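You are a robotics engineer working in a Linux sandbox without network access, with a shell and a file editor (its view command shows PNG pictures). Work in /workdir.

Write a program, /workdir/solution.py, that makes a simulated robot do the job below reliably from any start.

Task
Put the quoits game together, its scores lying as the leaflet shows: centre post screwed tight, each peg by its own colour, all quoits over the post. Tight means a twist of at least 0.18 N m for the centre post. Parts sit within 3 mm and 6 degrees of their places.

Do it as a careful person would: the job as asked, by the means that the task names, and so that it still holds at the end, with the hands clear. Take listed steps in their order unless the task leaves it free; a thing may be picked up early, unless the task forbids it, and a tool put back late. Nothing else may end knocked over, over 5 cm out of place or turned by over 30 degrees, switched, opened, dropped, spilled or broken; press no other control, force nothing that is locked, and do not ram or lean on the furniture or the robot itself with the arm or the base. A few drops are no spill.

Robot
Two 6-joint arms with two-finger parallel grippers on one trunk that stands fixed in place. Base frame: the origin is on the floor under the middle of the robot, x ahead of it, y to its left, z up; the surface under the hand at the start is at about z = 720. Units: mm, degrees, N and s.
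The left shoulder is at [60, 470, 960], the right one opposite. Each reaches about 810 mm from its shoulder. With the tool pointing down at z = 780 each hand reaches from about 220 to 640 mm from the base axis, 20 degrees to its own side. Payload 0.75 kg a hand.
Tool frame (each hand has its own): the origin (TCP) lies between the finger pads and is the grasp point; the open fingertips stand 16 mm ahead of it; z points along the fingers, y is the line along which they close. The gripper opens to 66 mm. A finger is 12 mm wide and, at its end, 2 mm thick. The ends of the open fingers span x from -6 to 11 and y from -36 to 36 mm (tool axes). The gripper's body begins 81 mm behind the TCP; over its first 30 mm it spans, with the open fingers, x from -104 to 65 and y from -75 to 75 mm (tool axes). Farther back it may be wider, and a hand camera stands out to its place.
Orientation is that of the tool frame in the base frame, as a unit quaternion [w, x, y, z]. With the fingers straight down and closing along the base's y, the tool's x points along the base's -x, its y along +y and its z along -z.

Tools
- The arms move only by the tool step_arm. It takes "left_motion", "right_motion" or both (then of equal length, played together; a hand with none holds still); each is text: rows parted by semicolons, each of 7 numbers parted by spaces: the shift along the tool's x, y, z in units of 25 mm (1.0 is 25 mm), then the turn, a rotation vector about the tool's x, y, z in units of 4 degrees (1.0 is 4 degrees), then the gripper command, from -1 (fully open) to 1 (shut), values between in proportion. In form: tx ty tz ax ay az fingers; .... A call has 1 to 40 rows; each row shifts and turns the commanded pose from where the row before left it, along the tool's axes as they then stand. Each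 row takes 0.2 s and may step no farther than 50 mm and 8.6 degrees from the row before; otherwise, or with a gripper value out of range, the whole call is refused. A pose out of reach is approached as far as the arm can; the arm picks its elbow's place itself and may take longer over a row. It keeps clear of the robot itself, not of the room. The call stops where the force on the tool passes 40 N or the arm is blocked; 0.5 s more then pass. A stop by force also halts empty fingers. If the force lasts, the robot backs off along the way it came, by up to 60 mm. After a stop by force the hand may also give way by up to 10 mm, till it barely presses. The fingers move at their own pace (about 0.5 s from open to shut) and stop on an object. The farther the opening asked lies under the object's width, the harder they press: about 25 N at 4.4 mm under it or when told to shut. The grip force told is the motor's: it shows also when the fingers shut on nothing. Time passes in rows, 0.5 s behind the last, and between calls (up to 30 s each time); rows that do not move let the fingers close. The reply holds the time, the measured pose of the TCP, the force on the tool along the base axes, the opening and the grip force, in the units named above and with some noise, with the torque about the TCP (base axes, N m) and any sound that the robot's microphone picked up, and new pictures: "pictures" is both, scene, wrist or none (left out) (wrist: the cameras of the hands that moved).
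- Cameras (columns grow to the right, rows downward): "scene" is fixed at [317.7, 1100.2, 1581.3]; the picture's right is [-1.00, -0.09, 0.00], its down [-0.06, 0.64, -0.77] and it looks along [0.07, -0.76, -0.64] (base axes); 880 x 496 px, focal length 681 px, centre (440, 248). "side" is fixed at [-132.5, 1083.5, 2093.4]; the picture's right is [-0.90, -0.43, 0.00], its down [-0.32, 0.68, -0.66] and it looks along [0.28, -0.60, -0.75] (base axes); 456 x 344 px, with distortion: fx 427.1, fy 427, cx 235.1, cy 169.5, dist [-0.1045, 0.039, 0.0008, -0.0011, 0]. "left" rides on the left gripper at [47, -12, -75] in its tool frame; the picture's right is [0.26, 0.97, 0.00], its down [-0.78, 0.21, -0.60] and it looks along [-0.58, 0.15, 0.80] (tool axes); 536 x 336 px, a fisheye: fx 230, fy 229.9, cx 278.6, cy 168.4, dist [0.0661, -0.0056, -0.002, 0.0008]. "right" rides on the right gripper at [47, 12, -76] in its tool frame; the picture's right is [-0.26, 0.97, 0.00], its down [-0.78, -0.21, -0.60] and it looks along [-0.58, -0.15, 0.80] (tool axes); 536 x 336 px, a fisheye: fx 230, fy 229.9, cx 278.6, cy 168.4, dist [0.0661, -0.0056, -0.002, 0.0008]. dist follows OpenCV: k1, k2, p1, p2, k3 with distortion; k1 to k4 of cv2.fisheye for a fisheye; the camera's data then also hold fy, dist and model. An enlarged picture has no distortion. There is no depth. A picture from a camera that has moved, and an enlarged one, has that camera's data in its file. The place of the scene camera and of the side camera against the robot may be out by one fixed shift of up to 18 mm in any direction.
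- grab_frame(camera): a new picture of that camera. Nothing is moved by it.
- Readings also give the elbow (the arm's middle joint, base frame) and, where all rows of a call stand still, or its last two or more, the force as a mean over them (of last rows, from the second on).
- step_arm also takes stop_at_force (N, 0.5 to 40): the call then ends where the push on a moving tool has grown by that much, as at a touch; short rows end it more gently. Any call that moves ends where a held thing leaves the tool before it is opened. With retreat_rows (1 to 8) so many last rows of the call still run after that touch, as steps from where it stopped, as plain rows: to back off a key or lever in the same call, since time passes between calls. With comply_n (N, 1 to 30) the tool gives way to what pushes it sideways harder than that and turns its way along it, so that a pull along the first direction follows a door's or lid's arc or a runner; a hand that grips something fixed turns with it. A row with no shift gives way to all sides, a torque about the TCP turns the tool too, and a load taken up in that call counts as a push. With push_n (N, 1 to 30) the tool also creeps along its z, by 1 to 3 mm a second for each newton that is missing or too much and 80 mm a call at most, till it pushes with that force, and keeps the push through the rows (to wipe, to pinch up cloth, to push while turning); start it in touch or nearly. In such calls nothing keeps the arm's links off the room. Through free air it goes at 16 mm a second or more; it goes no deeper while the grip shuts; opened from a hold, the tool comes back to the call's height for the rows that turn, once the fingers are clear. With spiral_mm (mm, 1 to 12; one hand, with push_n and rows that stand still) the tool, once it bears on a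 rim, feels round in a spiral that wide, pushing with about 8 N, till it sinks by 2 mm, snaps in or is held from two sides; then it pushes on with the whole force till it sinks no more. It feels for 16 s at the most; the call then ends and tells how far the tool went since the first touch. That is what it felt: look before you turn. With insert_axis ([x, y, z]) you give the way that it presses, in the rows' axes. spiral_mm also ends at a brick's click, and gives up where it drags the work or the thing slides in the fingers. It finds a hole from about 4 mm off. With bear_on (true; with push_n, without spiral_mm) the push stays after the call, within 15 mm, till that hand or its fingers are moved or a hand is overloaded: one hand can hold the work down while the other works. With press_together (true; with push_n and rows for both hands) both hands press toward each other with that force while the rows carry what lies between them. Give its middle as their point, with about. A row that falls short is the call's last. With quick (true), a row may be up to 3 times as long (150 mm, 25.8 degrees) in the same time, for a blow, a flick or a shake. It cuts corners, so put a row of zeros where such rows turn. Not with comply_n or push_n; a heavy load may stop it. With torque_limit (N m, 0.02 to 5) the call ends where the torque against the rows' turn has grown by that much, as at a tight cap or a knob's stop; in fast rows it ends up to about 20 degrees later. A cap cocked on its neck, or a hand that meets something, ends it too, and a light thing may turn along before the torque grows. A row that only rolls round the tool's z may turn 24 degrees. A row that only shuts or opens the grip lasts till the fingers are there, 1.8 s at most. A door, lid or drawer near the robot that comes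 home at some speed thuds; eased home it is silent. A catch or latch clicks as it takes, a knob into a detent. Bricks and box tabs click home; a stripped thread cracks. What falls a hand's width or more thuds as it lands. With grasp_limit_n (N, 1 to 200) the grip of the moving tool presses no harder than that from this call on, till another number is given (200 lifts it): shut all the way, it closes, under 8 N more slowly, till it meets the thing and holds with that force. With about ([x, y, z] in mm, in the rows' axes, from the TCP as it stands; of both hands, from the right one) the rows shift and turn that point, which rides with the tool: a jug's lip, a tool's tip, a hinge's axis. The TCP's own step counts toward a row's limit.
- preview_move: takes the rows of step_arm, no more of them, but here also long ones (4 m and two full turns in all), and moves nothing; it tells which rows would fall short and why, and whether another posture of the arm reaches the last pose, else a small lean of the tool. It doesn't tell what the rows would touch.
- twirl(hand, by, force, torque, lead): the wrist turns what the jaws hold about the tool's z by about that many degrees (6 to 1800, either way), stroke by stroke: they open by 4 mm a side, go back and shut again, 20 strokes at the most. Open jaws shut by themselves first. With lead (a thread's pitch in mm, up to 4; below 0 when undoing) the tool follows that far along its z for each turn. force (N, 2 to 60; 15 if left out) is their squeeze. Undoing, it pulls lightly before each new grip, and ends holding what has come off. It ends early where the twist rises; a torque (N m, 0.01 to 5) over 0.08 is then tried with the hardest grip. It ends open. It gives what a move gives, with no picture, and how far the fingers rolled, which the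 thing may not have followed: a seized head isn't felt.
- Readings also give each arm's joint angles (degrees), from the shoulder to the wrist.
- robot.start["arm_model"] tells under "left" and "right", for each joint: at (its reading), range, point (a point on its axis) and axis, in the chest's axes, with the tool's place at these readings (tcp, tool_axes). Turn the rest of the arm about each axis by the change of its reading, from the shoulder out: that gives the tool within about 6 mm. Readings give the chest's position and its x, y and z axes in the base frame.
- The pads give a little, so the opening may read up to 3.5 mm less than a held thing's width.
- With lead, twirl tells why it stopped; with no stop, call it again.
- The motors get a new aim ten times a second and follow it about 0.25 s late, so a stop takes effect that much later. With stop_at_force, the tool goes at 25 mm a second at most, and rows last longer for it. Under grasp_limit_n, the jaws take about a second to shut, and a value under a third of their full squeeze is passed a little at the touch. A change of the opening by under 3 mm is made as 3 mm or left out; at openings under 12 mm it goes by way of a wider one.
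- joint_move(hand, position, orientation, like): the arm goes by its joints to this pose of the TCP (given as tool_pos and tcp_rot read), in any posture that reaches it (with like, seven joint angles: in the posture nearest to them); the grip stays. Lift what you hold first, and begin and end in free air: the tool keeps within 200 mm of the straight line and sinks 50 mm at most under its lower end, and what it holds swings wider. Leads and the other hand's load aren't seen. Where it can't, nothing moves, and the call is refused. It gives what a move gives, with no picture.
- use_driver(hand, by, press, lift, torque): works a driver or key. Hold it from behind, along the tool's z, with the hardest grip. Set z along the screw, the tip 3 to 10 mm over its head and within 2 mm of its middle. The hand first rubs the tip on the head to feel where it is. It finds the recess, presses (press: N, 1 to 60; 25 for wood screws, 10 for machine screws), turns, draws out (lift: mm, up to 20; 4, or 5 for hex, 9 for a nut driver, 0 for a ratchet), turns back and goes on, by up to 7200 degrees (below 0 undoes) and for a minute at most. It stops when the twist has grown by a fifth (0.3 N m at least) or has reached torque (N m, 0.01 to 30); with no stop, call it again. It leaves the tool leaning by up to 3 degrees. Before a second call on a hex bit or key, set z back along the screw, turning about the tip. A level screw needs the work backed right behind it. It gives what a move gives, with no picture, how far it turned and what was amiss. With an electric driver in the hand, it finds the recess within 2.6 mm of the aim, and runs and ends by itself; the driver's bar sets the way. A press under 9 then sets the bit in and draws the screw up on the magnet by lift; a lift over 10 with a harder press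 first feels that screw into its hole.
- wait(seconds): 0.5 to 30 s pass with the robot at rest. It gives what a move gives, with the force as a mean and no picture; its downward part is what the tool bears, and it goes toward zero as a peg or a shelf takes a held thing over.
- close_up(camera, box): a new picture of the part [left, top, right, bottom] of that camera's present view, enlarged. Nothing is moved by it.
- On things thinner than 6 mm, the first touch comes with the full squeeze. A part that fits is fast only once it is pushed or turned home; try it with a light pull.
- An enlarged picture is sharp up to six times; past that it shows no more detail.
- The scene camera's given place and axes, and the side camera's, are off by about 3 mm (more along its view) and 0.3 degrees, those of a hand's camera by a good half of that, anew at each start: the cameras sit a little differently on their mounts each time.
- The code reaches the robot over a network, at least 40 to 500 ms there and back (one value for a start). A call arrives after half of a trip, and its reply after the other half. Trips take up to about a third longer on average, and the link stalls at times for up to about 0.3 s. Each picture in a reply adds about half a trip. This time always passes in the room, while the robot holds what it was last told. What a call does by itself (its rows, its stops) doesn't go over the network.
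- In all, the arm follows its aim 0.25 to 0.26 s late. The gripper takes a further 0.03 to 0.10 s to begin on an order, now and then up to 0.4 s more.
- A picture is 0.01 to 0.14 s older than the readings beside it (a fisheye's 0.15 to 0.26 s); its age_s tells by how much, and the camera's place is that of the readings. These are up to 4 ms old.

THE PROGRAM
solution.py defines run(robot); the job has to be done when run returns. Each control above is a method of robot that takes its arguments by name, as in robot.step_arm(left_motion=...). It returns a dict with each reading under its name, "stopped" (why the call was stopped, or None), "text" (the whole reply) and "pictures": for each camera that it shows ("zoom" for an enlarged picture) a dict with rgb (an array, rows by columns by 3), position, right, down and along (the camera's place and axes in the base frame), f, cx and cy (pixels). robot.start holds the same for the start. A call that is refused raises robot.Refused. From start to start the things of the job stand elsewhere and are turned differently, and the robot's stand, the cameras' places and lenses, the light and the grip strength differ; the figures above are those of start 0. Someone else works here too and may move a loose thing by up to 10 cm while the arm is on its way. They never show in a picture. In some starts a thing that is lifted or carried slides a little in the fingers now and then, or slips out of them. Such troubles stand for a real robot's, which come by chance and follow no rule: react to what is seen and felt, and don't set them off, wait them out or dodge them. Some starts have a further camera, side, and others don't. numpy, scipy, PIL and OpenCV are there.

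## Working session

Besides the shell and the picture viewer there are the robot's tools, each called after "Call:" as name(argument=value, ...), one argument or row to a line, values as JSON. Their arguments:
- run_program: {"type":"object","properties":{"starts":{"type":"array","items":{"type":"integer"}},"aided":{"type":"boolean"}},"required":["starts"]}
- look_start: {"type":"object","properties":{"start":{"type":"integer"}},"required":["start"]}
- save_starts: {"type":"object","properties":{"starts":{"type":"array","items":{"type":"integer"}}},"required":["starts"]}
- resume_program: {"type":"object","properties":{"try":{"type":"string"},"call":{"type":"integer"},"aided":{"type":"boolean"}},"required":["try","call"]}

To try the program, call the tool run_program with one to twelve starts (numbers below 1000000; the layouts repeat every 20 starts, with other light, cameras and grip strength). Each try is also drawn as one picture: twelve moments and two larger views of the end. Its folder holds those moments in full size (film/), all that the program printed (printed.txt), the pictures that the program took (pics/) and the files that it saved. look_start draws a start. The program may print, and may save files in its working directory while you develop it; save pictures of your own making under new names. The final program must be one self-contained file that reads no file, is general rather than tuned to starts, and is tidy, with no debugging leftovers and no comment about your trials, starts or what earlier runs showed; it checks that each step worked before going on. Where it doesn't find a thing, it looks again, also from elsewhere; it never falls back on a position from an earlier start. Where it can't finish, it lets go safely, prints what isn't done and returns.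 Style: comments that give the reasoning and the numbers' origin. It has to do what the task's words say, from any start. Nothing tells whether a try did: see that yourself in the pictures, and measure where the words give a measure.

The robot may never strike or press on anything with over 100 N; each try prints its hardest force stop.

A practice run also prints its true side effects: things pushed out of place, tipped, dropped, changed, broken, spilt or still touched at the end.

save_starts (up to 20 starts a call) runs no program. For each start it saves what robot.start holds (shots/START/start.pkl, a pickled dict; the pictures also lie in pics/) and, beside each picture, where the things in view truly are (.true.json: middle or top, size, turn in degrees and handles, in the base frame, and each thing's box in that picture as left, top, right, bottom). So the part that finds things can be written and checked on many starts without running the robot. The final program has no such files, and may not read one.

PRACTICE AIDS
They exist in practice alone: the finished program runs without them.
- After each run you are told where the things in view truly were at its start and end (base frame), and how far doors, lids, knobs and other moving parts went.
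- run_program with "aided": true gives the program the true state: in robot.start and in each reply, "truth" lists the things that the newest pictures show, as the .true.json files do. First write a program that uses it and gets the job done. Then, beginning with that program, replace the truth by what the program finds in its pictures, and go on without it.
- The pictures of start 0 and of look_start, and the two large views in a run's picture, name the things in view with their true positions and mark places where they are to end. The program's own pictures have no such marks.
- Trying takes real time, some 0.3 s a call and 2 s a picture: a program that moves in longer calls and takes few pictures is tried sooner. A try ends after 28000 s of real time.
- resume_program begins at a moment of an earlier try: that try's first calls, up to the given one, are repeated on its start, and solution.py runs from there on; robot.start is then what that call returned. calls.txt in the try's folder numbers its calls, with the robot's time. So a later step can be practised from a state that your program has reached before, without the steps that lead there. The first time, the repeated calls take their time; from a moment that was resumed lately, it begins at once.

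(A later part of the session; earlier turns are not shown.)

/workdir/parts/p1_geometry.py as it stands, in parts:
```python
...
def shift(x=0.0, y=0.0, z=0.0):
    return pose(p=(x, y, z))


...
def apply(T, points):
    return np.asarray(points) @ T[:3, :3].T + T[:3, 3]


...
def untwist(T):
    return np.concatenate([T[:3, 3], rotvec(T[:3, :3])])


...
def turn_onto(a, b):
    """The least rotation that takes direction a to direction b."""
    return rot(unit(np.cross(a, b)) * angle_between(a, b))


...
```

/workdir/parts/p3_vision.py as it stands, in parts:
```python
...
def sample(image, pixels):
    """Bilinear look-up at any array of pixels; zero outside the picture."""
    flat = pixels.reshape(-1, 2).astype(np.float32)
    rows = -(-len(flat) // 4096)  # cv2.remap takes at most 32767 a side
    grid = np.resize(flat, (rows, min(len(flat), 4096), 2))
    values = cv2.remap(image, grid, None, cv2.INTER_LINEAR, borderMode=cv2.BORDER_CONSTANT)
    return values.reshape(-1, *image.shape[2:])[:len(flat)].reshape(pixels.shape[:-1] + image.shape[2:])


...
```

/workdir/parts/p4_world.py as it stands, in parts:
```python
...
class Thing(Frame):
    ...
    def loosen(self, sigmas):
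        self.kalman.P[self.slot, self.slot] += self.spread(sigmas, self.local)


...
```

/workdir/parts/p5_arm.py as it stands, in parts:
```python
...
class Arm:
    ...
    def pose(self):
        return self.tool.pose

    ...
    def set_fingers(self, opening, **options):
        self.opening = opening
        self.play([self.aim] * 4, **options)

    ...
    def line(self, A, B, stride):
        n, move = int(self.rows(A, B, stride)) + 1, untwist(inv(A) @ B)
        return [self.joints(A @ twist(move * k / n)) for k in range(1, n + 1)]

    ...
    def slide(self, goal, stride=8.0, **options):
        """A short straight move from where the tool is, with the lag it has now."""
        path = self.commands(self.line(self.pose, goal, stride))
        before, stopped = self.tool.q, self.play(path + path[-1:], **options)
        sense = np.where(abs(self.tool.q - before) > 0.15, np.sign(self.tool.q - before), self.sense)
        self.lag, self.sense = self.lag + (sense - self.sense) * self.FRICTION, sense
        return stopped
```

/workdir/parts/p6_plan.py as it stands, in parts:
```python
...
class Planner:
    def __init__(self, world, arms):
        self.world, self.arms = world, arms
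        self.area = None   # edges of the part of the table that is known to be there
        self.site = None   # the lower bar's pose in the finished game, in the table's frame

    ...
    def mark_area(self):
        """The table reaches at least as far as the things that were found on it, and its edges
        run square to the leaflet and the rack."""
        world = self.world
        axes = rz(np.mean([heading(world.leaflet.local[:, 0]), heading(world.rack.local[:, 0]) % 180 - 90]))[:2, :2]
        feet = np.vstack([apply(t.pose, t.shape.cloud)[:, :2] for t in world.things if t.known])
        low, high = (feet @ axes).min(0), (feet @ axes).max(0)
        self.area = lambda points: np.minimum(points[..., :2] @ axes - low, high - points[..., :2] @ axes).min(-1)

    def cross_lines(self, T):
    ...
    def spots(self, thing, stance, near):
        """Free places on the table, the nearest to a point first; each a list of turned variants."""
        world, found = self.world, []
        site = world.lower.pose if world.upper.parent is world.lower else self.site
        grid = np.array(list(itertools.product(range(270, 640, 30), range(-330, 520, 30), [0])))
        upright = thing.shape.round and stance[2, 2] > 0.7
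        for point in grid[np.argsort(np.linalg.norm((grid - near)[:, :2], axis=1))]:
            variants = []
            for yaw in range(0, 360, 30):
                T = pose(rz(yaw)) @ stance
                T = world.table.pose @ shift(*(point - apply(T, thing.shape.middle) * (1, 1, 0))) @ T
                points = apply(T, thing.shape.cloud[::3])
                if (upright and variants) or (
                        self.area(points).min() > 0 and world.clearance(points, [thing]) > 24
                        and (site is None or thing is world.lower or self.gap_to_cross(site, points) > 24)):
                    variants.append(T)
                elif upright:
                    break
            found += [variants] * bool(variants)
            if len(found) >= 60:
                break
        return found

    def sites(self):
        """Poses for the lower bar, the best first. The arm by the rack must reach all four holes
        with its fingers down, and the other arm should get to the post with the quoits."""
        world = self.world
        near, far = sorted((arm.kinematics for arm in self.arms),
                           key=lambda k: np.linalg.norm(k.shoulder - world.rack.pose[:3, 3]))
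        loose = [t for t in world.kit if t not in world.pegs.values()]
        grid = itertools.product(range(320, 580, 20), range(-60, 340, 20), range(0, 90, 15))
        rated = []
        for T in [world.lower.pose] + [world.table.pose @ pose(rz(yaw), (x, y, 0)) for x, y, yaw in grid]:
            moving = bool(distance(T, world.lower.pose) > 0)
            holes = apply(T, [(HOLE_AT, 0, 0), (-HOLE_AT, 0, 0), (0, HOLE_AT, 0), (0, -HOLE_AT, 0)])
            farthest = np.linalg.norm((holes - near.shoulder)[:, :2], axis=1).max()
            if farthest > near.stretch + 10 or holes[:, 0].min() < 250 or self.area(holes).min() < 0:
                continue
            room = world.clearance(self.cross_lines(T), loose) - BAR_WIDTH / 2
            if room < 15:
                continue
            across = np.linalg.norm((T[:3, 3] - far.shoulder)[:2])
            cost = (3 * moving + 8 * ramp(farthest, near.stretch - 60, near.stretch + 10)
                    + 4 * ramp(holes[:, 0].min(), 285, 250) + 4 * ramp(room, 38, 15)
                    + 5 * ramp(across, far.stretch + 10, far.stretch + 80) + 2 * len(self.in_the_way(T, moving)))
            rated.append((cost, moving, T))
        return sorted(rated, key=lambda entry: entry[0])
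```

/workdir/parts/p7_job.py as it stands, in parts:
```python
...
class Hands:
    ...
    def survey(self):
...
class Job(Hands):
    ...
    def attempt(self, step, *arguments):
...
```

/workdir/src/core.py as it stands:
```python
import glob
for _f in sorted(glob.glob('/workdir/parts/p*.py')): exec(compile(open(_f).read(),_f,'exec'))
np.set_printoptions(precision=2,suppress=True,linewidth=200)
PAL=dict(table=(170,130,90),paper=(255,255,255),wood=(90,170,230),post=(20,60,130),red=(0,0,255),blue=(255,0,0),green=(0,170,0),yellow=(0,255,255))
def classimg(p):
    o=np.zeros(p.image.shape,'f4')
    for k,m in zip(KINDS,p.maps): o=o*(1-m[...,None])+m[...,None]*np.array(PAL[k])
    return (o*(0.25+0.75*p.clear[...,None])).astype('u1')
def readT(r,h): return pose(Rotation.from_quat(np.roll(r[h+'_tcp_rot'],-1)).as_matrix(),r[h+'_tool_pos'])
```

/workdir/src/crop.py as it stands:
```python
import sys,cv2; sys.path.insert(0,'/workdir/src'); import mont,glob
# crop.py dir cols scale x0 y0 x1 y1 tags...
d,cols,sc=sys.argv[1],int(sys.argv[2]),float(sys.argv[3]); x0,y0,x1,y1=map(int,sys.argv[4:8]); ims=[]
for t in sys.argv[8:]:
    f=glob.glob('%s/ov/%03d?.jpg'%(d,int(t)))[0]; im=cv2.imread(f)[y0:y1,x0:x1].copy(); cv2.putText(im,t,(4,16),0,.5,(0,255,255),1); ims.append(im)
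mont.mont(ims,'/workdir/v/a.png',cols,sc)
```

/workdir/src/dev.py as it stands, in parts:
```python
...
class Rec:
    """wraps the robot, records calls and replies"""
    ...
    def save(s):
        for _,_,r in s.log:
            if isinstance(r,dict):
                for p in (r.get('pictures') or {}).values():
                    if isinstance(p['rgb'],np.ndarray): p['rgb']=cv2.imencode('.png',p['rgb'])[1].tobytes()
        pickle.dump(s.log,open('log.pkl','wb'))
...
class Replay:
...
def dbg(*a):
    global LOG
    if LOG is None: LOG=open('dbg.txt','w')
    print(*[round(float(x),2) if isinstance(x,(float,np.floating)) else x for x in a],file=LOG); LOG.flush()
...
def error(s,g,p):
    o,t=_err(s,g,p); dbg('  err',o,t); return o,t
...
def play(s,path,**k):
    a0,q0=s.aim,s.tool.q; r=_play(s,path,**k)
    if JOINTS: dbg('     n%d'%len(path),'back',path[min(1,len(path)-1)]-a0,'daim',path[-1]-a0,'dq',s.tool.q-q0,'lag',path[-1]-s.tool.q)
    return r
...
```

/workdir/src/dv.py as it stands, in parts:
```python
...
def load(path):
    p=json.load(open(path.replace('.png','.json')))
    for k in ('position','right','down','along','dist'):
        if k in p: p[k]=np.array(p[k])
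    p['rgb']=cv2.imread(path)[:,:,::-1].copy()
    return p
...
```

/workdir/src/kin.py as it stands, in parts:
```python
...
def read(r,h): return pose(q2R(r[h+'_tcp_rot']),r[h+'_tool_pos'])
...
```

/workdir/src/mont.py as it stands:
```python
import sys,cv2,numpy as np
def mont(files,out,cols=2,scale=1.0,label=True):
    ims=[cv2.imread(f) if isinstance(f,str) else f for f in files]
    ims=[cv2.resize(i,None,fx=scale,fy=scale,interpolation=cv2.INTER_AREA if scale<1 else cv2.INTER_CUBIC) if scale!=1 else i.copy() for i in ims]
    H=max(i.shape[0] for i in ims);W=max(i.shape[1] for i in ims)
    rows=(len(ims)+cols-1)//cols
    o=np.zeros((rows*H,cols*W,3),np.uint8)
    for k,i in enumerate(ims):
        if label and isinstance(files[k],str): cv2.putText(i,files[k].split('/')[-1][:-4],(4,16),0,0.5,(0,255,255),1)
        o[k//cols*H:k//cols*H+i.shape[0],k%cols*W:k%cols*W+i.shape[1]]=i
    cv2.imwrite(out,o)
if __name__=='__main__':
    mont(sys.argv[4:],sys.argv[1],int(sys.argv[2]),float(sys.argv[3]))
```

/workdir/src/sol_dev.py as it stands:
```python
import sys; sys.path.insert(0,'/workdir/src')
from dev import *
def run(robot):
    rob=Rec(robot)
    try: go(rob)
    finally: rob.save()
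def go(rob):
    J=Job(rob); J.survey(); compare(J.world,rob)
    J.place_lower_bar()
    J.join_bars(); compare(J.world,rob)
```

```bash
cd /workdir && python3 - <<'E'
import sys; sys.path.insert(0,'src')
import pickle
L=pickle.load(open('runs/011_start0/log.pkl','rb'))
for i,(n,k,r) in enumerate(L):
    if n=='twirl':
        print(i,k); print(r['text']); print([x for x in r.keys()])
        print(L[i-2][2]['text'])
E
grep -n -A30 SCREW runs/011_start0/dbg.txt | cut -c1-260; cat runs/011_start0/printed.txt | tail -30; ls runs/011_start0
```

```text
123 {'hand': 'left', 'by': 1440, 'lead': 1.25}
clock: 263.9
left_tool_pos: [398.2, 186.7, 832.3]
left_tcp_rot: [0.003, 0.974, 0.226, 0.021]
left_contact_force: [0.8, -0.4, 0.4]
left_mean force: [0.87, -0.77, -0.29]
left_ft_torque: [0.03, 0.09, 0.01]
left_width: 59.5
left_grip_force: 0.1
left_joint angles: [40.7, 26.6, 0.0, 97.8, -2.1, 53.8, -111.9]
left_elbow: [202.0, 348.0, 1202.1]
right_tool_pos: [299.8, -533.0, 997.2]
right_tcp_rot: [0.002, 0.019, 0.999, 0.041]
right_contact_force: [3.9, 0.3, 0.6]
right_mean force: [4.08, -0.21, 1.3]
right_ft_torque: [0.05, 0.08, -0.08]
right_width: 66.0
right_grip_force: 0.1
right_joint angles: [-18.4, -18.8, 0.0, 121.7, 4.6, 78.4, -17.2]
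right_elbow: [21.9, -456.9, 1263.1]
chest position: [0.1, -0.1, 960.2]
chest axes: [[1.0, 0.0, 0.0], [0.0, 1.0, 0.0], [0.0, 0.0, 1.0]]
fingers rolled: 475.0
strokes: 9
stopped: it turns too hard, or the strokes slip, at about 0.23 N m
['stopped', 'text', 'clock', 'left_tool_pos', 'left_tcp_rot', 'left_contact_force', 'left_mean force', 'left_ft_torque', 'left_width', 'left_grip_force', 'left_joint angles', 'left_elbow', 'right_tool_pos', 'right_tcp_rot', 'right_contact_force', 'right_mean force', 'right_ft_torque', 'right_width', 'right_grip_force', 'right_joint angles', 'right_elbow', 'chest position', 'chest axes', 'fingers rolled', 'strokes', 'truth', 'pictures']
clock: 195.8
left_tool_pos: [401.7, 191.8, 833.2]
left_tcp_rot: [0.028, 0.355, 0.934, 0.002]
left_contact_force: [1.0, -1.4, 1.7]
left_ft_torque: [0.03, 0.04, 0.02]
left_width: 24.7
left_grip_force: 24.6
left_joint angles: [39.7, 25.8, 0.0, 99.0, -1.7, 52.2, -0.9]
left_elbow: [202.1, 351.8, 1203.9]
right_tool_pos: [299.9, -533.0, 997.2]
right_tcp_rot: [0.002, 0.019, 0.999, 0.041]
right_contact_force: [4.3, -0.4, 1.9]
right_ft_torque: [0.05, 0.07, -0.09]
right_width: 66.0
right_grip_force: 0.0
right_joint angles: [-18.4, -18.8, 0.0, 121.7, 4.6, 78.4, -17.2]
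right_elbow: [21.9, -456.9, 1263.1]
left joints allow a turn about the tool's z of: [170.0, -170.0]
chest position: [0.1, -0.1, 960.2]
chest axes: [[1.0, 0.0, 0.0], [0.0, 1.0, 0.0], [0.0, 0.0, 1.0]]
103:SCREW
104-  look 110l low:24/0.96 upp:162/1.00 red:64/1.00 blu:63/1.00 gre:59/1.00 yel:64/0.98 cen:78/0.92 rac:134/0.98
105-  look 112l upp:209/0.96 red:72/1.00 gre:71/1.00 yel:45/1.00 cen:77/0.96 rac:135/1.00
106-  err [-4.97  2.42 -4.98] [0.38 0.84 0.25]
107-  look 114l low:26/1.00 upp:221/0.97 red:71/1.00 gre:71/1.00 yel:44/1.00 cen:77/0.95 rac:129/0.99
108-  err [-1.04  1.54 -0.61] [0.63 0.07 0.  ]
109-  look 116l low:28/0.96 upp:217/0.96 red:70/1.00 gre:73/1.00 yel:44/1.00 cen:77/1.00 rac:133/1.00
110-  err [-0.5  -0.49 -1.13] [-0.12 -0.04 -0.03]
111-down 18 None [0.7, -0.2, 2.4]
112-  look 118l low:26/0.96 upp:225/0.99 red:69/1.00 gre:73/0.96 yel:40/0.97 cen:76/0.84 rac:129/1.00
113-   at [ 0.99  0.51 17.35  0.12 -0.03  0.08]
114-down 12 None [1.3, -1.6, 1.3]
115-  look 120l low:24/0.96 upp:225/1.00 red:74/1.00 gre:72/0.97 yel:35/0.97 cen:74/0.85 rac:123/0.99
116-   at [ 1.08 -0.29 11.81  0.09 -0.04  0.08]
117-down 7 None [1.0, -1.4, 1.7]
118-  look 122l upp:221/1.00 red:73/1.00 gre:75/0.89 yel:31/1.00 cen:76/0.86 rac:122/0.99
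119-   at [ 1.18 -0.53  7.4   0.09 -0.07  0.1 ]
120-clock: 263.9 | left_tool_pos: [398.2, 186.7, 832.3] | left_tcp_rot: [0.003, 0.974, 0.226, 0.021] | left_contact_force: [0.8, -0.4, 0.4] | left_mean force: [0.87, -0.77, -0.29] | left_ft_torque: [0.03, 0.09, 0.01] | left_width: 59.5 | left_grip_force: 0.1 |
121-  look 124l low:69/1.00 upp:35/1.00 cen:111/0.88
122-   post [-0.28  0.59  2.68  0.67 -0.02  0.1 ] tool [  3.28   2.54 112.78 -61.92 168.39   0.08] 59.5 163.17
123-  look 127l low:78/1.00 upp:41/0.98 cen:85/0.86
124-seated [-0.29  0.32 -1.82  0.31 -0.9  -0.  ]
125-TAKE red peg left 0.0 [   0.7     2.45   67.98  109.3  -142.44   -0.01] [13.7  37.41 86.19 -0.   56.4  88.7 ]
126-  look 131l upp:60/0.98 red:58/1.00 blu:46/1.00 gre:30/1.00 yel:64/0.89 rac:100/1.00
127-  look 133l upp:61/1.00 red:79/0.90 blu:36/1.00 gre:31/1.00 yel:63/0.98 rac:77/1.00
128-  err [-6.2   1.05 -4.76] [ 0.13  0.52 -0.15]
129-  look 135l upp:73/0.99 red:82/0.95 blu:35/1.00 gre:32/1.00 yel:59/0.98 rac:91/1.00
130-  err [-2.03  2.36 -1.56] [0.45 0.19 0.09]
131-  look 137l upp:61/1.00 red:84/0.83 blu:34/1.00 gre:28/1.00 yel:61/0.98 rac:95/1.00
132-  err [-0.42 -0.14 -0.34] [0.03 0.04 0.07]
133-  look 139l upp:60/1.00 red:92/0.90 blu:25/0.96 gre:24/1.00 yel:46/1.00 rac:68/0.99
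  File "solution.py", line 5, in run
    try: go(rob)
         ~~^^^^^
  File "solution.py", line 13, in go
    for q in J.world.quoits: J.attempt(J.ring_post,q)
                             ~~~~~~~~~^^^^^^^^^^^^^^^
  File "/workdir/parts/p7_job.py", line 244, in attempt
    return step(*arguments)
  File "/workdir/parts/p7_job.py", line 229, in ring_post
    move = self.bring(quoit, lambda: [lower.pose @ pose(rz(a), above * UP) for a in range(0, 360, 15)], "fit",
                      [world.post, *world.quoits])
  File "/workdir/parts/p7_job.py", line 135, in bring
    self.take(thing, move)
    ~~~~~~~~~^^^^^^^^^^^^^
  File "/workdir/parts/p7_job.py", line 88, in take
    arm.look()
    ~~~~~~~~^^
  File "/workdir/src/dev.py", line 70, in look
    if SHOTS: os.makedirs('ov',exist_ok=True); cv2.imwrite('ov/%s.jpg'%tag,overlay(s.world,v),[1,88])
                                                                           ~~~~~~~^^^^^^^^^^^
  File "/workdir/src/dev.py", line 9, in overlay
    M=inv(view.camera.pose)@t.pose; pts=t.shape.edges(inv(M)[:3,3])[0]; px=p.project(apply(M,pts)); v=view.visibility(t,M)(pts,px)
                                                                                                      ~~~~~~~~~~~~~~~~~~~~^^^^^^^^
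  File "/workdir/parts/p4_world.py", line 167, in visible
    shown = sample(self.picture.clear, pixels) > 0.9
            ~~~~~~^^^^^^^^^^^^^^^^^^^^^^^^^^^^
  File "/workdir/parts/p3_vision.py", line 14, in sample
    values = cv2.remap(image, grid, None, cv2.INTER_LINEAR, borderMode=cv2.BORDER_CONSTANT)
cv2.error: OpenCV(4.12.0) /io/opencv/modules/imgproc/src/imgwarp.cpp:1703: error: (-215:Assertion failed) !_map1.empty() in function 'remap'

calls.txt
dbg.txt
film
film.png
log.pkl
ov
pics
printed.txt
solution.py
```

View /workdir/start0/pics/000_scene.png

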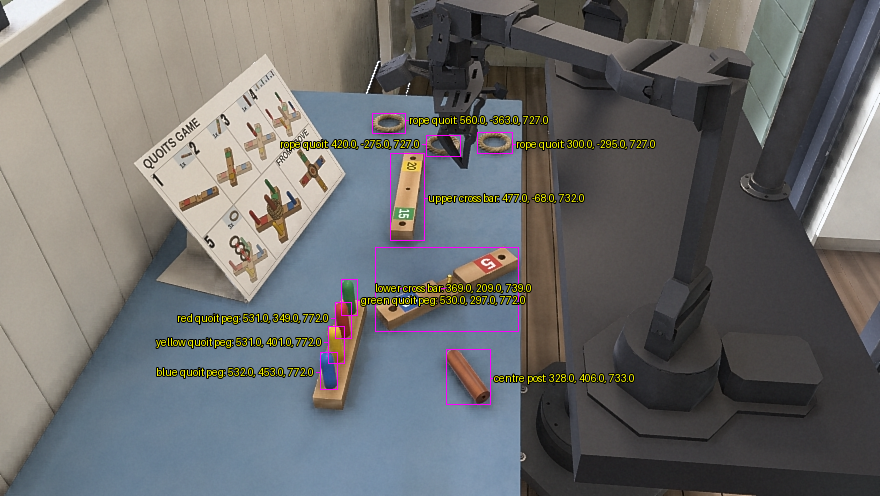

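```bash
cd /workdir && python3 - <<'E'
import sys; sys.path.insert(0,'src')
import pickle, cv2, numpy as np
L=pickle.load(open('runs/011_start0/log.pkl','rb'))
for i,(n,k,r) in enumerate(L):
    if isinstance(r,dict) and r.get('truth') and (i<2 or 104<i<135):
        for t in r['truth']:
            if 'post' in t['name']: print(i,n,t)
E
ls runs/011_start0/film runs/011_start0/pics | head -30; sed -n 118,128p runs/011_start0/calls.txt | cut -c1-200; python3 src/crop.py runs/011_start0 3 1 150 50 700 504 122 124 127 131 145 147
```

```text
0 start {'name': 'centre post', 'centre': [328.0, 406.0, 733.0], 'size': [26.0, 26.0, 103.0], 'yaw': 123.0, 'tilt': 90, 'foot_top_z': [720.0, 746.0]}
1 step_arm {'name': 'centre post', 'centre': [328.0, 406.0, 733.0], 'size': [26.0, 26.0, 103.0], 'yaw': 123.0, 'tilt': 90, 'foot_top_z': [720.0, 746.0]}
105 grab_frame {'name': 'centre post', 'centre': [338.0, 417.0, 771.0], 'size': [26.0, 26.0, 103.0], 'yaw': -91.0, 'tilt': 0, 'foot_top_z': [720.0, 823.0]}
106 step_arm {'name': 'centre post', 'centre': [338.0, 416.0, 772.0], 'size': [26.0, 26.0, 103.0], 'yaw': -91.0, 'tilt': 1, 'foot_top_z': [720.0, 823.0]}
107 step_arm {'name': 'centre post', 'centre': [329.0, 419.0, 808.0], 'size': [26.0, 26.0, 103.0], 'yaw': -90.0, 'tilt': 2, 'foot_top_z': [756.0, 860.0]}
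108 grab_frame {'name': 'centre post', 'centre': [329.0, 419.0, 808.0], 'size': [26.0, 26.0, 103.0], 'yaw': -90.0, 'tilt': 2, 'foot_top_z': [756.0, 860.0]}
109 step_arm {'name': 'centre post', 'centre': [406.0, 205.0, 890.0], 'size': [26.0, 26.0, 103.0], 'yaw': -133.0, 'tilt': 2, 'foot_top_z': [838.0, 942.0]}
110 grab_frame {'name': 'centre post', 'centre': [406.0, 205.0, 890.0], 'size': [26.0, 26.0, 103.0], 'yaw': -133.0, 'tilt': 2, 'foot_top_z': [838.0, 942.0]}
111 step_arm {'name': 'centre post', 'centre': [404.0, 197.0, 831.0], 'size': [26.0, 26.0, 103.0], 'yaw': -136.0, 'tilt': 2, 'foot_top_z': [779.0, 883.0]}
112 grab_frame {'name': 'centre post', 'centre': [404.0, 197.0, 831.0], 'size': [26.0, 26.0, 103.0], 'yaw': -136.0, 'tilt': 2, 'foot_top_z': [779.0, 883.0]}
113 step_arm {'name': 'centre post', 'centre': [401.0, 198.0, 827.0], 'size': [26.0, 26.0, 103.0], 'yaw': -135.0, 'tilt': 2, 'foot_top_z': [775.0, 879.0]}
114 grab_frame {'name': 'centre post', 'centre': [401.0, 198.0, 827.0], 'size': [26.0, 26.0, 103.0], 'yaw': -135.0, 'tilt': 2, 'foot_top_z': [775.0, 879.0]}
115 step_arm {'name': 'centre post', 'centre': [401.0, 199.0, 827.0], 'size': [26.0, 26.0, 103.0], 'yaw': -135.0, 'tilt': 1, 'foot_top_z': [775.0, 879.0]}
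116 grab_frame {'name': 'centre post', 'centre': [401.0, 199.0, 827.0], 'size': [26.0, 26.0, 103.0], 'yaw': -135.0, 'tilt': 1, 'foot_top_z': [775.0, 879.0]}
117 step_arm {'name': 'centre post', 'centre': [401.0, 199.0, 815.0], 'size': [26.0, 26.0, 103.0], 'yaw': -135.0, 'tilt': 1, 'foot_top_z': [764.0, 867.0]}
118 grab_frame {'name': 'centre post', 'centre': [401.0, 199.0, 815.0], 'size': [26.0, 26.0, 103.0], 'yaw': -135.0, 'tilt': 1, 'foot_top_z': [764.0, 867.0]}
119 step_arm {'name': 'centre post', 'centre': [401.0, 199.0, 810.0], 'size': [26.0, 26.0, 103.0], 'yaw': -135.0, 'tilt': 1, 'foot_top_z': [758.0, 862.0]}
120 grab_frame {'name': 'centre post', 'centre': [401.0, 199.0, 810.0], 'size': [26.0, 26.0, 103.0], 'yaw': -135.0, 'tilt': 1, 'foot_top_z': [758.0, 862.0]}
121 step_arm {'name': 'centre post', 'centre': [402.0, 199.0, 806.0], 'size': [26.0, 26.0, 103.0], 'yaw': -135.0, 'tilt': 1, 'foot_top_z': [754.0, 857.0]}
122 grab_frame {'name': 'centre post', 'centre': [402.0, 199.0, 806.0], 'size': [26.0, 26.0, 103.0], 'yaw': -135.0, 'tilt': 1, 'foot_top_z': [754.0, 857.0]}
123 twirl {'name': 'centre post', 'centre': [403.0, 194.0, 799.0], 'size': [26.0, 26.0, 103.0], 'yaw': 71.0, 'tilt': 0, 'foot_top_z': [748.0, 851.0]}
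124 grab_frame {'name': 'centre post', 'centre': [403.0, 194.0, 799.0], 'size': [26.0, 26.0, 103.0], 'yaw': 71.0, 'tilt': 0, 'foot_top_z': [748.0, 851.0]}
125 step_arm {'name': 'centre post', 'centre': [403.0, 194.0, 799.0], 'size': [26.0, 26.0, 103.0], 'yaw': 71.0, 'tilt': 0, 'foot_top_z': [748.0, 851.0]}
126 step_arm {'name': 'centre post', 'centre': [403.0, 194.0, 799.0], 'size': [26.0, 26.0, 103.0], 'yaw': 71.0, 'tilt': 0, 'foot_top_z': [748.0, 851.0]}
127 grab_frame {'name': 'centre post', 'centre': [403.0, 194.0, 799.0], 'size': [26.0, 26.0, 103.0], 'yaw': 71.0, 'tilt': 0, 'foot_top_z': [748.0, 851.0]}
128 step_arm {'name': 'centre post', 'centre': [403.0, 194.0, 799.0], 'size': [26.0, 26.0, 103.0], 'yaw': 71.0, 'tilt': 0, 'foot_top_z': [748.0, 851.0]}
129 joint_move {'name': 'centre post', 'centre': [403.0, 194.0, 799.0], 'size': [26.0, 26.0, 103.0], 'yaw': 71.0, 'tilt': 0, 'foot_top_z': [748.0, 851.0]}
130 step_arm {'name': 'centre post', 'centre': [403.0, 194.0, 799.0], 'size': [26.0, 26.0, 103.0], 'yaw': 71.0, 'tilt': 0, 'foot_top_z': [748.0, 851.0]}
131 grab_frame {'name': 'centre post', 'centre': [403.0, 194.0, 799.0], 'size': [26.0, 26.0, 103.0], 'yaw': 71.0, 'tilt': 0, 'foot_top_z': [748.0, 851.0]}
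132 step_arm {'name': 'centre post', 'centre': [403.0, 194.0, 799.0], 'size': [26.0, 26.0, 103.0], 'yaw': 71.0, 'tilt': 0, 'foot_top_z': [748.0, 851.0]}
133 grab_frame {'name': 'centre post', 'centre': [403.0, 194.0, 799.0], 'size': [26.0, 26.0, 103.0], 'yaw': 71.0, 'tilt': 0, 'foot_top_z': [748.0, 851.0]}
134 step_arm {'name': 'centre post', 'centre': [403.0, 194.0, 799.0], 'size': [26.0, 26.0, 103.0], 'yaw': 71.0, 'tilt': 0, 'foot_top_z': [748.0, 851.0]}
runs/011_start0/film:
00_0s.png
01_29s.png
02_56s.png
03_78s.png
04_108s.png
05_138s.png
06_179s.png
07_298s.png
08_372s.png
09_465s.png
10_576s.png
11_689s.png

runs/011_start0/pics:
000_left.json
000_left.png
000_right.json
000_right.png
000_scene.json
000_scene.png
000_side.json
000_side.png
002_right.json
002_right.png
005_right.json
005_right.png
007_right.json
007_right.png
010_right.json
118 192.7 s grab_frame
119 194.2 s step_arm
120 194.3 s grab_frame
121 195.8 s step_arm
122 195.8 s grab_frame
123 263.9 s twirl
124 263.9 s grab_frame
125 265.8 s step_arm
126 268.2 s step_arm
127 268.3 s grab_frame
128 269.6 s step_armTraceback (most recent call last):
  File "/workdir/src/crop.py", line 5, in <module>
    f=glob.glob('%s/ov/%03d?.jpg'%(d,int(t)))[0]; im=cv2.imread(f)[y0:y1,x0:x1].copy(); cv2.putText(im,t,(4,16),0,.5,(0,255,255),1); ims.append(im)
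      ~~~~~~~~~~~~~~~~~~~~~~~~~~~~~~~~~~~~~~~^^^
IndexError: list index out of range
```

View /workdir/v/a.png

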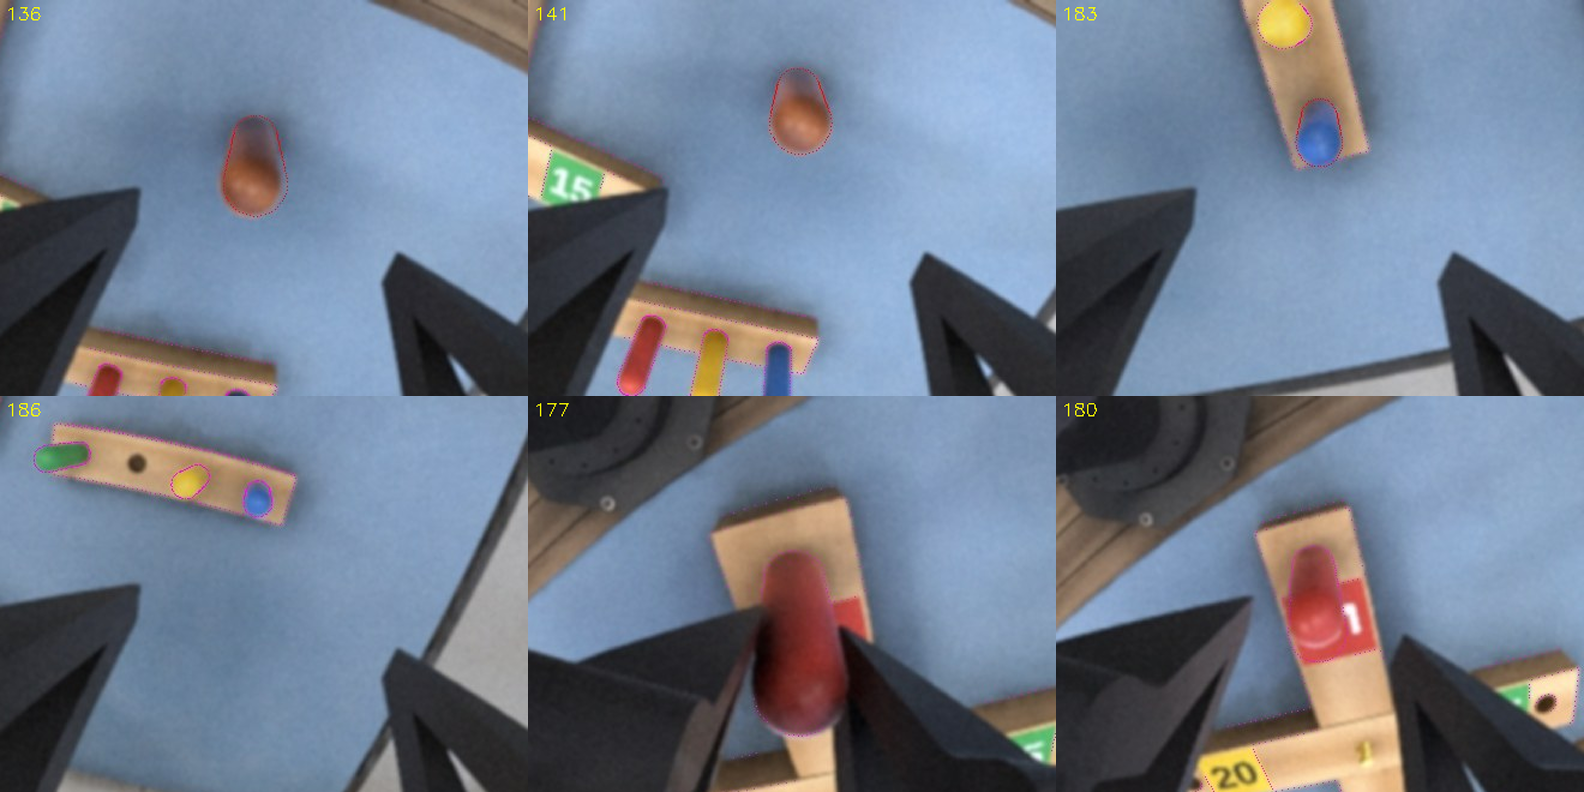

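```bash
cd /workdir && cp solution.py src/sol_dev.py && cat > solution.py <<'E'
import numpy as np, cv2
def show(r,tag):
    T={t['name']:t for t in (r.get('truth') or [])}
    print(tag, r['clock'] if 'clock' in r else '', r.get('left_tool_pos'), r.get('left_joint angles',[0])[-1], r.get('fingers rolled'), r.get('strokes'), r.get('stopped'), r.get('left_ft_torque'), r.get('left_contact_force'))
    for n in T:
        if 'post' in n or 'bar' in n: print('    ',n,T[n]['centre'],T[n]['yaw'],T[n]['tilt'],T[n]['foot_top_z'])
def run(robot):
    show(robot.start,'start')
    r=robot.close_up(camera='scene',box=[340,180,520,300]); cv2.imwrite('z0.png',r['pictures']['zoom']['rgb'][...,::-1])
    for k in range(5):
        r=robot.twirl(hand='left',by=360,lead=1.25,force=30 if k else 15); show(r,'tw%d'%k)
        r=robot.close_up(camera='scene',box=[340,180,520,300]); cv2.imwrite('z%d.png'%(k+1),r['pictures']['zoom']['rgb'][...,::-1]); show(r,'  pic')
E
```

```text
(no output)
```

Call:
resume_program(
  try="011_start0",
  call=124,
  aided=true,
)

```text
start 0: the program ran to its end; ended at 654 s after 11 calls; force stops 0; side effects: none; picture: runs/012_start0/film.png
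truly, at the start (base frame, mm): lower cross bar middle [369.0, 209.0, 739.0], turned 39.0 degrees; upper cross bar middle [477.0, -68.0, 732.0], turned 92.0 degrees; red quoit peg middle [531.0, 349.0, 772.0], turned -91.0 degrees; blue quoit peg middle [532.0, 453.0, 772.0], turned -91.0 degrees; green quoit peg middle [530.0, 297.0, 772.0], turned -91.0 degrees; yellow quoit peg middle [531.0, 401.0, 772.0], turned -91.0 degrees; rope quoit middle [300.0, -295.0, 727.0], turned -121.0 degrees; rope quoit middle [420.0, -275.0, 727.0], turned -90.0 degrees; rope quoit middle [560.0, -363.0, 727.0], turned 111.0 degrees; centre post middle [328.0, 406.0, 733.0], turned 123.0 degrees
truly, at the end (base frame, mm): lower cross bar middle [410.0, 183.0, 739.0], turned 145.0 degrees; upper cross bar middle [410.0, 183.0, 732.0], turned -124.0 degrees; red quoit peg middle [531.0, 349.0, 772.0], turned -91.0 degrees; blue quoit peg middle [532.0, 453.0, 772.0], turned -91.0 degrees; green quoit peg middle [530.0, 297.0, 772.0], turned -91.0 degrees; yellow quoit peg middle [531.0, 401.0, 772.0], turned -91.0 degrees; rope quoit middle [300.0, -295.0, 727.0], turned -121.0 degrees; rope quoit middle [420.0, -275.0, 727.0], turned -90.0 degrees; rope quoit middle [560.0, -363.0, 727.0], turned 111.0 degrees; centre post middle [410.0, 183.0, 798.0], turned 58.0 degrees; leaflet middle [765.0, 44.0, 853.0], turned -103.0 degrees
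t [403.0, 193.0, 799.0] 15.0 0 [747.0, 850.0]
  pic  None 0 None None None None None
     lower cross bar [403.0, 193.0, 739.0] 163.0 0 [720.0, 758.0]
     upper cross bar [403.0, 193.0, 732.0] -107.0 0 [720.0, 744.0]
     centre post [403.0, 193.0, 799.0] 15.0 0 [747.0, 850.0]
tw1 437.7 [405.3, 184.0, 808.5] -151.4 188.0 6 None [-0.06, 0.0, 0.1] [-3.1, 1.9, 0.0]
     lower cross bar [401.0, 192.0, 739.0] 139.0 0 [720.0, 758.0]
     upper cross bar [401.0, 192.0, 732.0] -130.0 0 [720.0, 744.0]
     centre post [401.0, 192.0, 798.0] 170.0 0 [747.0, 850.0]
  pic  None 0 None None None None None
     lower cross bar [401.0, 192.0, 739.0] 139.0 0 [720.0, 758.0]
     upper cross bar [401.0, 192.0, 732.0] -130.0 0 [720.0, 744.0]
     centre post [401.0, 192.0, 798.0] 170.0 0 [747.0, 850.0]
tw2 502.1 [408.2, 179.6, 788.8] -170.7 0.0 2 it turns too hard, or the strokes slip, at about 0.23 N m [0.01, 0.07, 0.4] [2.0, -2.4, 0.9]
     lower cross bar [401.0, 193.0, 739.0] 139.0 0 [720.0, 758.0]
     upper cross bar [401.0, 193.0, 732.0] -130.0 0 [720.0, 744.0]
     centre post [401.0, 193.0, 798.0] 171.0 0 [747.0, 850.0]
  pic  None 0 None None None None None
     lower cross bar [401.0, 193.0, 739.0] 139.0 0 [720.0, 758.0]
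     upper cross bar [401.0, 193.0, 732.0] -130.0 0 [720.0, 744.0]
     centre post [401.0, 193.0, 798.0] 171.0 0 [747.0, 850.0]
tw3 560.8 [409.9, 178.2, 775.5] -170.7 0.0 2 it turns too hard, or the strokes slip, at about 0.22 N m [-0.03, -0.02, 0.52] [-3.1, 0.5, 1.0]
     lower cross bar [401.0, 194.0, 739.0] 140.0 0 [720.0, 758.0]
     upper cross bar [401.0, 194.0, 732.0] -130.0 0 [720.0, 744.0]
     centre post [401.0, 194.0, 798.0] 172.0 0 [747.0, 850.0]
  pic  None 0 None None None None None
     lower cross bar [401.0, 194.0, 739.0] 140.0 0 [720.0, 758.0]
     upper cross bar [401.0, 194.0, 732.0] -130.0 0 [720.0, 744.0]
     centre post [401.0, 194.0, 798.0] 172.0 0 [747.0, 850.0]
tw4 654.0 [406.6, 177.6, 774.9] -170.7 106.0 5 it turns too hard, or the strokes slip, at about 0.34 N m [0.02, 0.02, 0.49] [0.0, -1.5, 2.3]
     lower cross bar [410.0, 183.0, 739.0] 145.0 0 [720.0, 758.0]
     upper cross bar [410.0, 183.0, 732.0] -124.0 0 [720.0, 744.0]
     centre post [410.0, 183.0, 798.0] 58.0 0 [746.0, 849.0]
  pic  None 0 None None None None None
     lower cross bar [410.0, 183.0, 739.0] 145.0 0 [720.0, 758.0]
     upper cross bar [410.0, 183.0, 732.0] -124.0 0 [720.0, 744.0]
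     centre post [410.0, 183.0, 798.0] 58.0 0 [746.0, 849.0]
```

```bash
cd /workdir && head -14 runs/012_start0/printed.txt; python3 src/mont.py v/a.png 3 0.6 runs/012_start0/z?.png
```

```text
start 263.9 [397.9, 186.7, 832.3] -111.9 None None None [0.03, 0.07, 0.03] [1.0, -1.6, -0.4]
     lower cross bar [403.0, 194.0, 739.0] 162.0 0 [720.0, 758.0]
     upper cross bar [402.0, 194.0, 732.0] -108.0 0 [720.0, 744.0]
     centre post [403.0, 194.0, 799.0] 71.0 0 [748.0, 851.0]
tw0 375.8 [405.8, 183.4, 814.7] -170.7 54.0 5 the arm has no room for the strokes [-0.02, 0.08, 0.22] [1.8, -0.6, 3.2]
     lower cross bar [403.0, 193.0, 739.0] 163.0 0 [720.0, 758.0]
     upper cross bar [403.0, 193.0, 732.0] -107.0 0 [720.0, 744.0]
     centre post [403.0, 193.0, 799.0] 15.0 0 [747.0, 850.0]
  pic  None 0 None None None None None
     lower cross bar [403.0, 193.0, 739.0] 163.0 0 [720.0, 758.0]
     upper cross bar [403.0, 193.0, 732.0] -107.0 0 [720.0, 744.0]
     centre post [403.0, 193.0, 799.0] 15.0 0 [747.0, 850.0]
tw1 437.7 [405.3, 184.0, 808.5] -151.4 188.0 6 None [-0.06, 0.0, 0.1] [-3.1, 1.9, 0.0]
     lower cross bar [401.0, 192.0, 739.0] 139.0 0 [720.0, 758.0]
```

View /workdir/v/a.png

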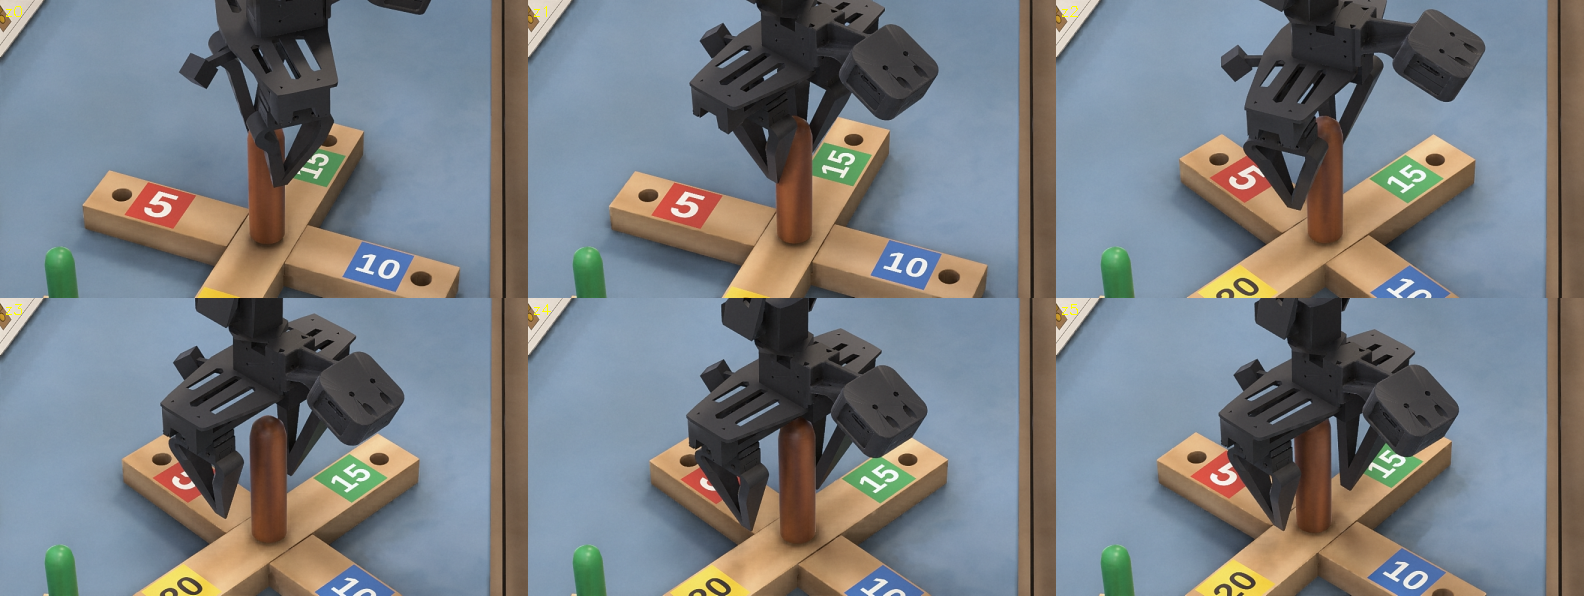

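```bash
cd /workdir && cp src/sol_dev.py solution.py && python3 - <<'E'
import re
p='parts/p3_vision.py'; s=open(p).read()
s=s.replace('''    rows = -(-len(flat) // 4096)  # cv2.remap takes at most 32767 a side
    grid = np.resize(flat, (rows, min(len(flat), 4096), 2))
''','''    rows = len(flat) // 4096 + 1  # cv2.remap takes at most 32767 a side
    grid = np.resize(flat, (rows, min(len(flat) + 1, 4096), 2))
''')
open(p,'w').write(s)
p='parts/p6_plan.py'; s=open(p).read()
s=s.replace('''        self.area = None   # edges of the part of the table that is known to be there
''','''        self.area = None   # axes and two corners of the part of the table that is known to be there
''')
s=s.replace('''        low, high = (feet @ axes).min(0), (feet @ axes).max(0)
        self.area = lambda points: np.minimum(points[..., :2] @ axes - low, high - points[..., :2] @ axes).min(-1)
''','''        self.area = axes, (feet @ axes).min(0), (feet @ axes).max(0)

    def on_table(self, points):
        axes, low, high = self.area
        return ((low < points[:, :2] @ axes) & (points[:, :2] @ axes < high)).all()
''')
s=s.replace("self.area(points).min() > 0","self.on_table(points)").replace("self.area(holes).min() < 0","not self.on_table(holes)")
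open(p,'w').write(s)
E
cat >> src/dev.py <<'E'
class _P(pickle.Pickler):
    def persistent_id(s,o): return 'robot' if isinstance(o,Rec) else None
def save_ck(J,f=None):
    with open(f or 'ck_%03d.pkl'%J.robot.n,'wb') as h: _P(h).dump(J)
def load_ck(f,rob):
    u=pickle.Unpickler(open(f,'rb')); u.persistent_load=lambda _:rob; return u.load()
def tr(rob,*keys):
    for u in rob.truth or ():
        if any(k in u['name'] for k in keys): dbg('      TRUE',u['name'],u['centre'],'yaw',u['yaw'],'tilt',u['tilt'],u['foot_top_z'])
E
cat > src/mkck.py <<'E'
# mkck.py rundir call... : replays with the present code and saves the state after those calls
import sys,os; sys.path.insert(0,'/workdir'); sys.path.insert(0,'/workdir/src')
import dev
from dev import *
f=os.path.abspath(sys.argv[1]); calls=[int(a) for a in sys.argv[2:]]; os.makedirs('/tmp/rp',exist_ok=True); os.chdir('/tmp/rp')
dev.SHOTS=False
class R(Replay):
    def __getattr__(s,name):
        g=Replay.__getattr__(s,name)
        def h(**k):
            return g(**k)
        return h
rob=Rec(Replay(f+'/log.pkl')); J=Job(rob)
_l=Arm.look
def look(s,data=None):
    v=_l(s,data)
    if rob.n in calls: save_ck(J,f+'/ck_%03d.pkl'%rob.n); print('saved',rob.n)
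    if rob.n>=max(calls): sys.exit()
    return v
Arm.look=look
J.survey(); J.attempt(J.place_lower_bar); J.attempt(J.join_bars); J.attempt(J.screw_post)
for c in COLOURS: J.attempt(J.plant_peg,c)
E
time python3 src/mkck.py runs/011_start0 116 122 127; python3 - <<'E'
import pickle,re,collections
for f in ('010','011'):
    L=pickle.load(open('/workdir/runs/%s_start0/log.pkl'%f,'rb'))
    for i,(n,k,r) in enumerate(L):
        if isinstance(r,dict):
            ex=[l for l in r['text'].split('\n') if not re.match(r'(left|right|chest|clock)',l)] if 'text' in r else []
            if ex and n!='grab_frame' and i: print(f,i,n,ex)
E
```

```text
saved 116
saved 122
saved 127
010 132 step_arm ['stops so far: 1', "stopped in row 10 (left hand): the arm was blocked (arm near the robot's body); the commanded pose is now the measured one"]
010 133 step_arm ['stops so far: 1']
010 134 joint_move ['stops so far: 1']
010 135 step_arm ['stops so far: 1']
010 137 step_arm ['stops so far: 1']
010 138 step_arm ['stops so far: 1']
010 140 step_arm ['stops so far: 1']
010 142 step_arm ['stops so far: 1']
010 143 step_arm ['stops so far: 1']
010 145 step_arm ['stops so far: 1']
010 147 step_arm ['stops so far: 1']
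010 149 step_arm ['stops so far: 1']
010 151 step_arm ['stops so far: 1']
010 153 step_arm ['stops so far: 1']
010 155 step_arm ['stops so far: 1']
010 156 step_arm ['stops so far: 1']
010 158 step_arm ['stops so far: 1']
010 160 step_arm ['stops so far: 1']
010 162 step_arm ['stops so far: 1']
010 164 step_arm ['stops so far: 1']
010 166 step_arm ['stops so far: 1']
010 168 step_arm ['stops so far: 1']
010 170 step_arm ['stops so far: 1']
010 172 step_arm ['stops so far: 1']
010 174 step_arm ['stops so far: 1']
010 176 step_arm ['stops so far: 1']
010 178 step_arm ['stops so far: 1']
010 179 step_arm ['stops so far: 1']
010 181 step_arm ['stops so far: 1']
010 182 step_arm ['stops so far: 1']
010 184 step_arm ['stops so far: 1']
010 185 step_arm ['stops so far: 1']
010 187 step_arm ['stops so far: 1']
010 189 step_arm ['stops so far: 1']
010 190 step_arm ['stops so far: 1']
010 192 step_arm ['stops so far: 1']
010 194 step_arm ['stops so far: 1']
010 195 step_arm ['stops so far: 1']
011 123 twirl ['fingers rolled: 475.0', 'strokes: 9', 'stopped: it turns too hard, or the strokes slip, at about 0.23 N m']
real	0m12.296s
user	0m20.096s
sys	0m0.284s
```

```bash
cd /workdir && cat > solution.py <<'E'
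import sys; sys.path.insert(0,'/workdir/src')
from dev import *
def run(robot):
    rob=Rec(robot)
    try: go(rob)
    finally: rob.save()
def go(rob):
    J=load_ck('/workdir/runs/011_start0/ck_122.pkl',rob); W=J.world; arm=J.arms[0]; post,lower=W.post,W.lower
    seat=inv(lower.pose)@post.pose; 
    def rep(tag):
        r=arm.reply; dbg(tag,'q6 %.1f lag'%arm.tool.q[5],arm.aim-arm.tool.q,'F',r['left_contact_force'],'M',r['left_ft_torque'],'w',arm.width,r['stopped'],[l for l in r['text'].split('\n') if 'sound' in l or 'heard' in l])
    def look():
        lower.loosen(NUDGED); post.loosen((0.5,0.5,1,0.5,0.5,0)); arm.look(); tr(rob,'post','lower'); dbg('   est post',untwist(inv(lower.pose)@post.pose),'tool in post',apply(inv(post.pose),arm.pose[:3,3]))
    def roll(to,**k):
        a=arm.aim; b=a.copy(); b[5]=to; n=int(abs(to-a[5])/20)+1
        return arm.play(list(np.linspace(a,b,n+1)[1:])+[b],**k)
    def press(mm): arm.play(arm.line(arm.command,shift(z=-mm)@arm.command,3))
    press(8); rep('press'); look()
    for a in (-50,-100,-150): roll(a); rep('roll'); look()
    for stroke in range(6):
        press(-8)
        arm.set_fingers(42); 
        if post.parent is arm.tool: post.put(lower,inv(lower.pose)@post.pose,(1,1,3,1,1,1))
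        roll(150); look()
        T=arm.pose; goal=pose(turn_onto(T[:3,2],-UP)@T[:3,:3],apply(lower.pose,108*UP))
        arm.slide(goal); arm.error(goal,0*UP); look()
        arm.set_fingers(0); rep('closed'); press(8); rep('press')
        for a in (75,0,-75,-150):
            st=roll(a,torque_limit=0.3); rep('roll'); look()
            if st: break
        if st: break
    dbg(arm.reply['text'])
E
```

```text
(no output)
```

Call:
resume_program(
  try="011_start0",
  call=122,
  aided=true,
)

```text
start 0: the program ran to its end; ended at 297 s after 86 calls; force stops 0; side effects: none; picture: runs/013_start0/film.png
truly, at the start (base frame, mm): lower cross bar middle [369.0, 209.0, 739.0], turned 39.0 degrees; upper cross bar middle [477.0, -68.0, 732.0], turned 92.0 degrees; red quoit peg middle [531.0, 349.0, 772.0], turned -91.0 degrees; blue quoit peg middle [532.0, 453.0, 772.0], turned -91.0 degrees; green quoit peg middle [530.0, 297.0, 772.0], turned -91.0 degrees; yellow quoit peg middle [531.0, 401.0, 772.0], turned -91.0 degrees; rope quoit middle [300.0, -295.0, 727.0], turned -121.0 degrees; rope quoit middle [420.0, -275.0, 727.0], turned -90.0 degrees; rope quoit middle [560.0, -363.0, 727.0], turned 111.0 degrees; centre post middle [328.0, 406.0, 733.0], turned 123.0 degrees
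truly, at the end (base frame, mm): lower cross bar middle [397.0, 231.0, 739.0], turned 138.0 degrees; upper cross bar middle [397.0, 231.0, 732.0], turned -132.0 degrees; red quoit peg middle [531.0, 349.0, 772.0], turned -91.0 degrees; blue quoit peg middle [532.0, 453.0, 772.0], turned -91.0 degrees; green quoit peg middle [530.0, 297.0, 772.0], turned -91.0 degrees; yellow quoit peg middle [531.0, 401.0, 772.0], turned -91.0 degrees; rope quoit middle [300.0, -295.0, 727.0], turned -121.0 degrees; rope quoit middle [420.0, -275.0, 727.0], turned -90.0 degrees; rope quoit middle [560.0, -363.0, 727.0], turned 111.0 degrees; centre post middle [397.0, 231.0, 795.0], turned -162.0 degrees; leaflet middle [765.0, 44.0, 853.0], turned -103.0 degrees
```

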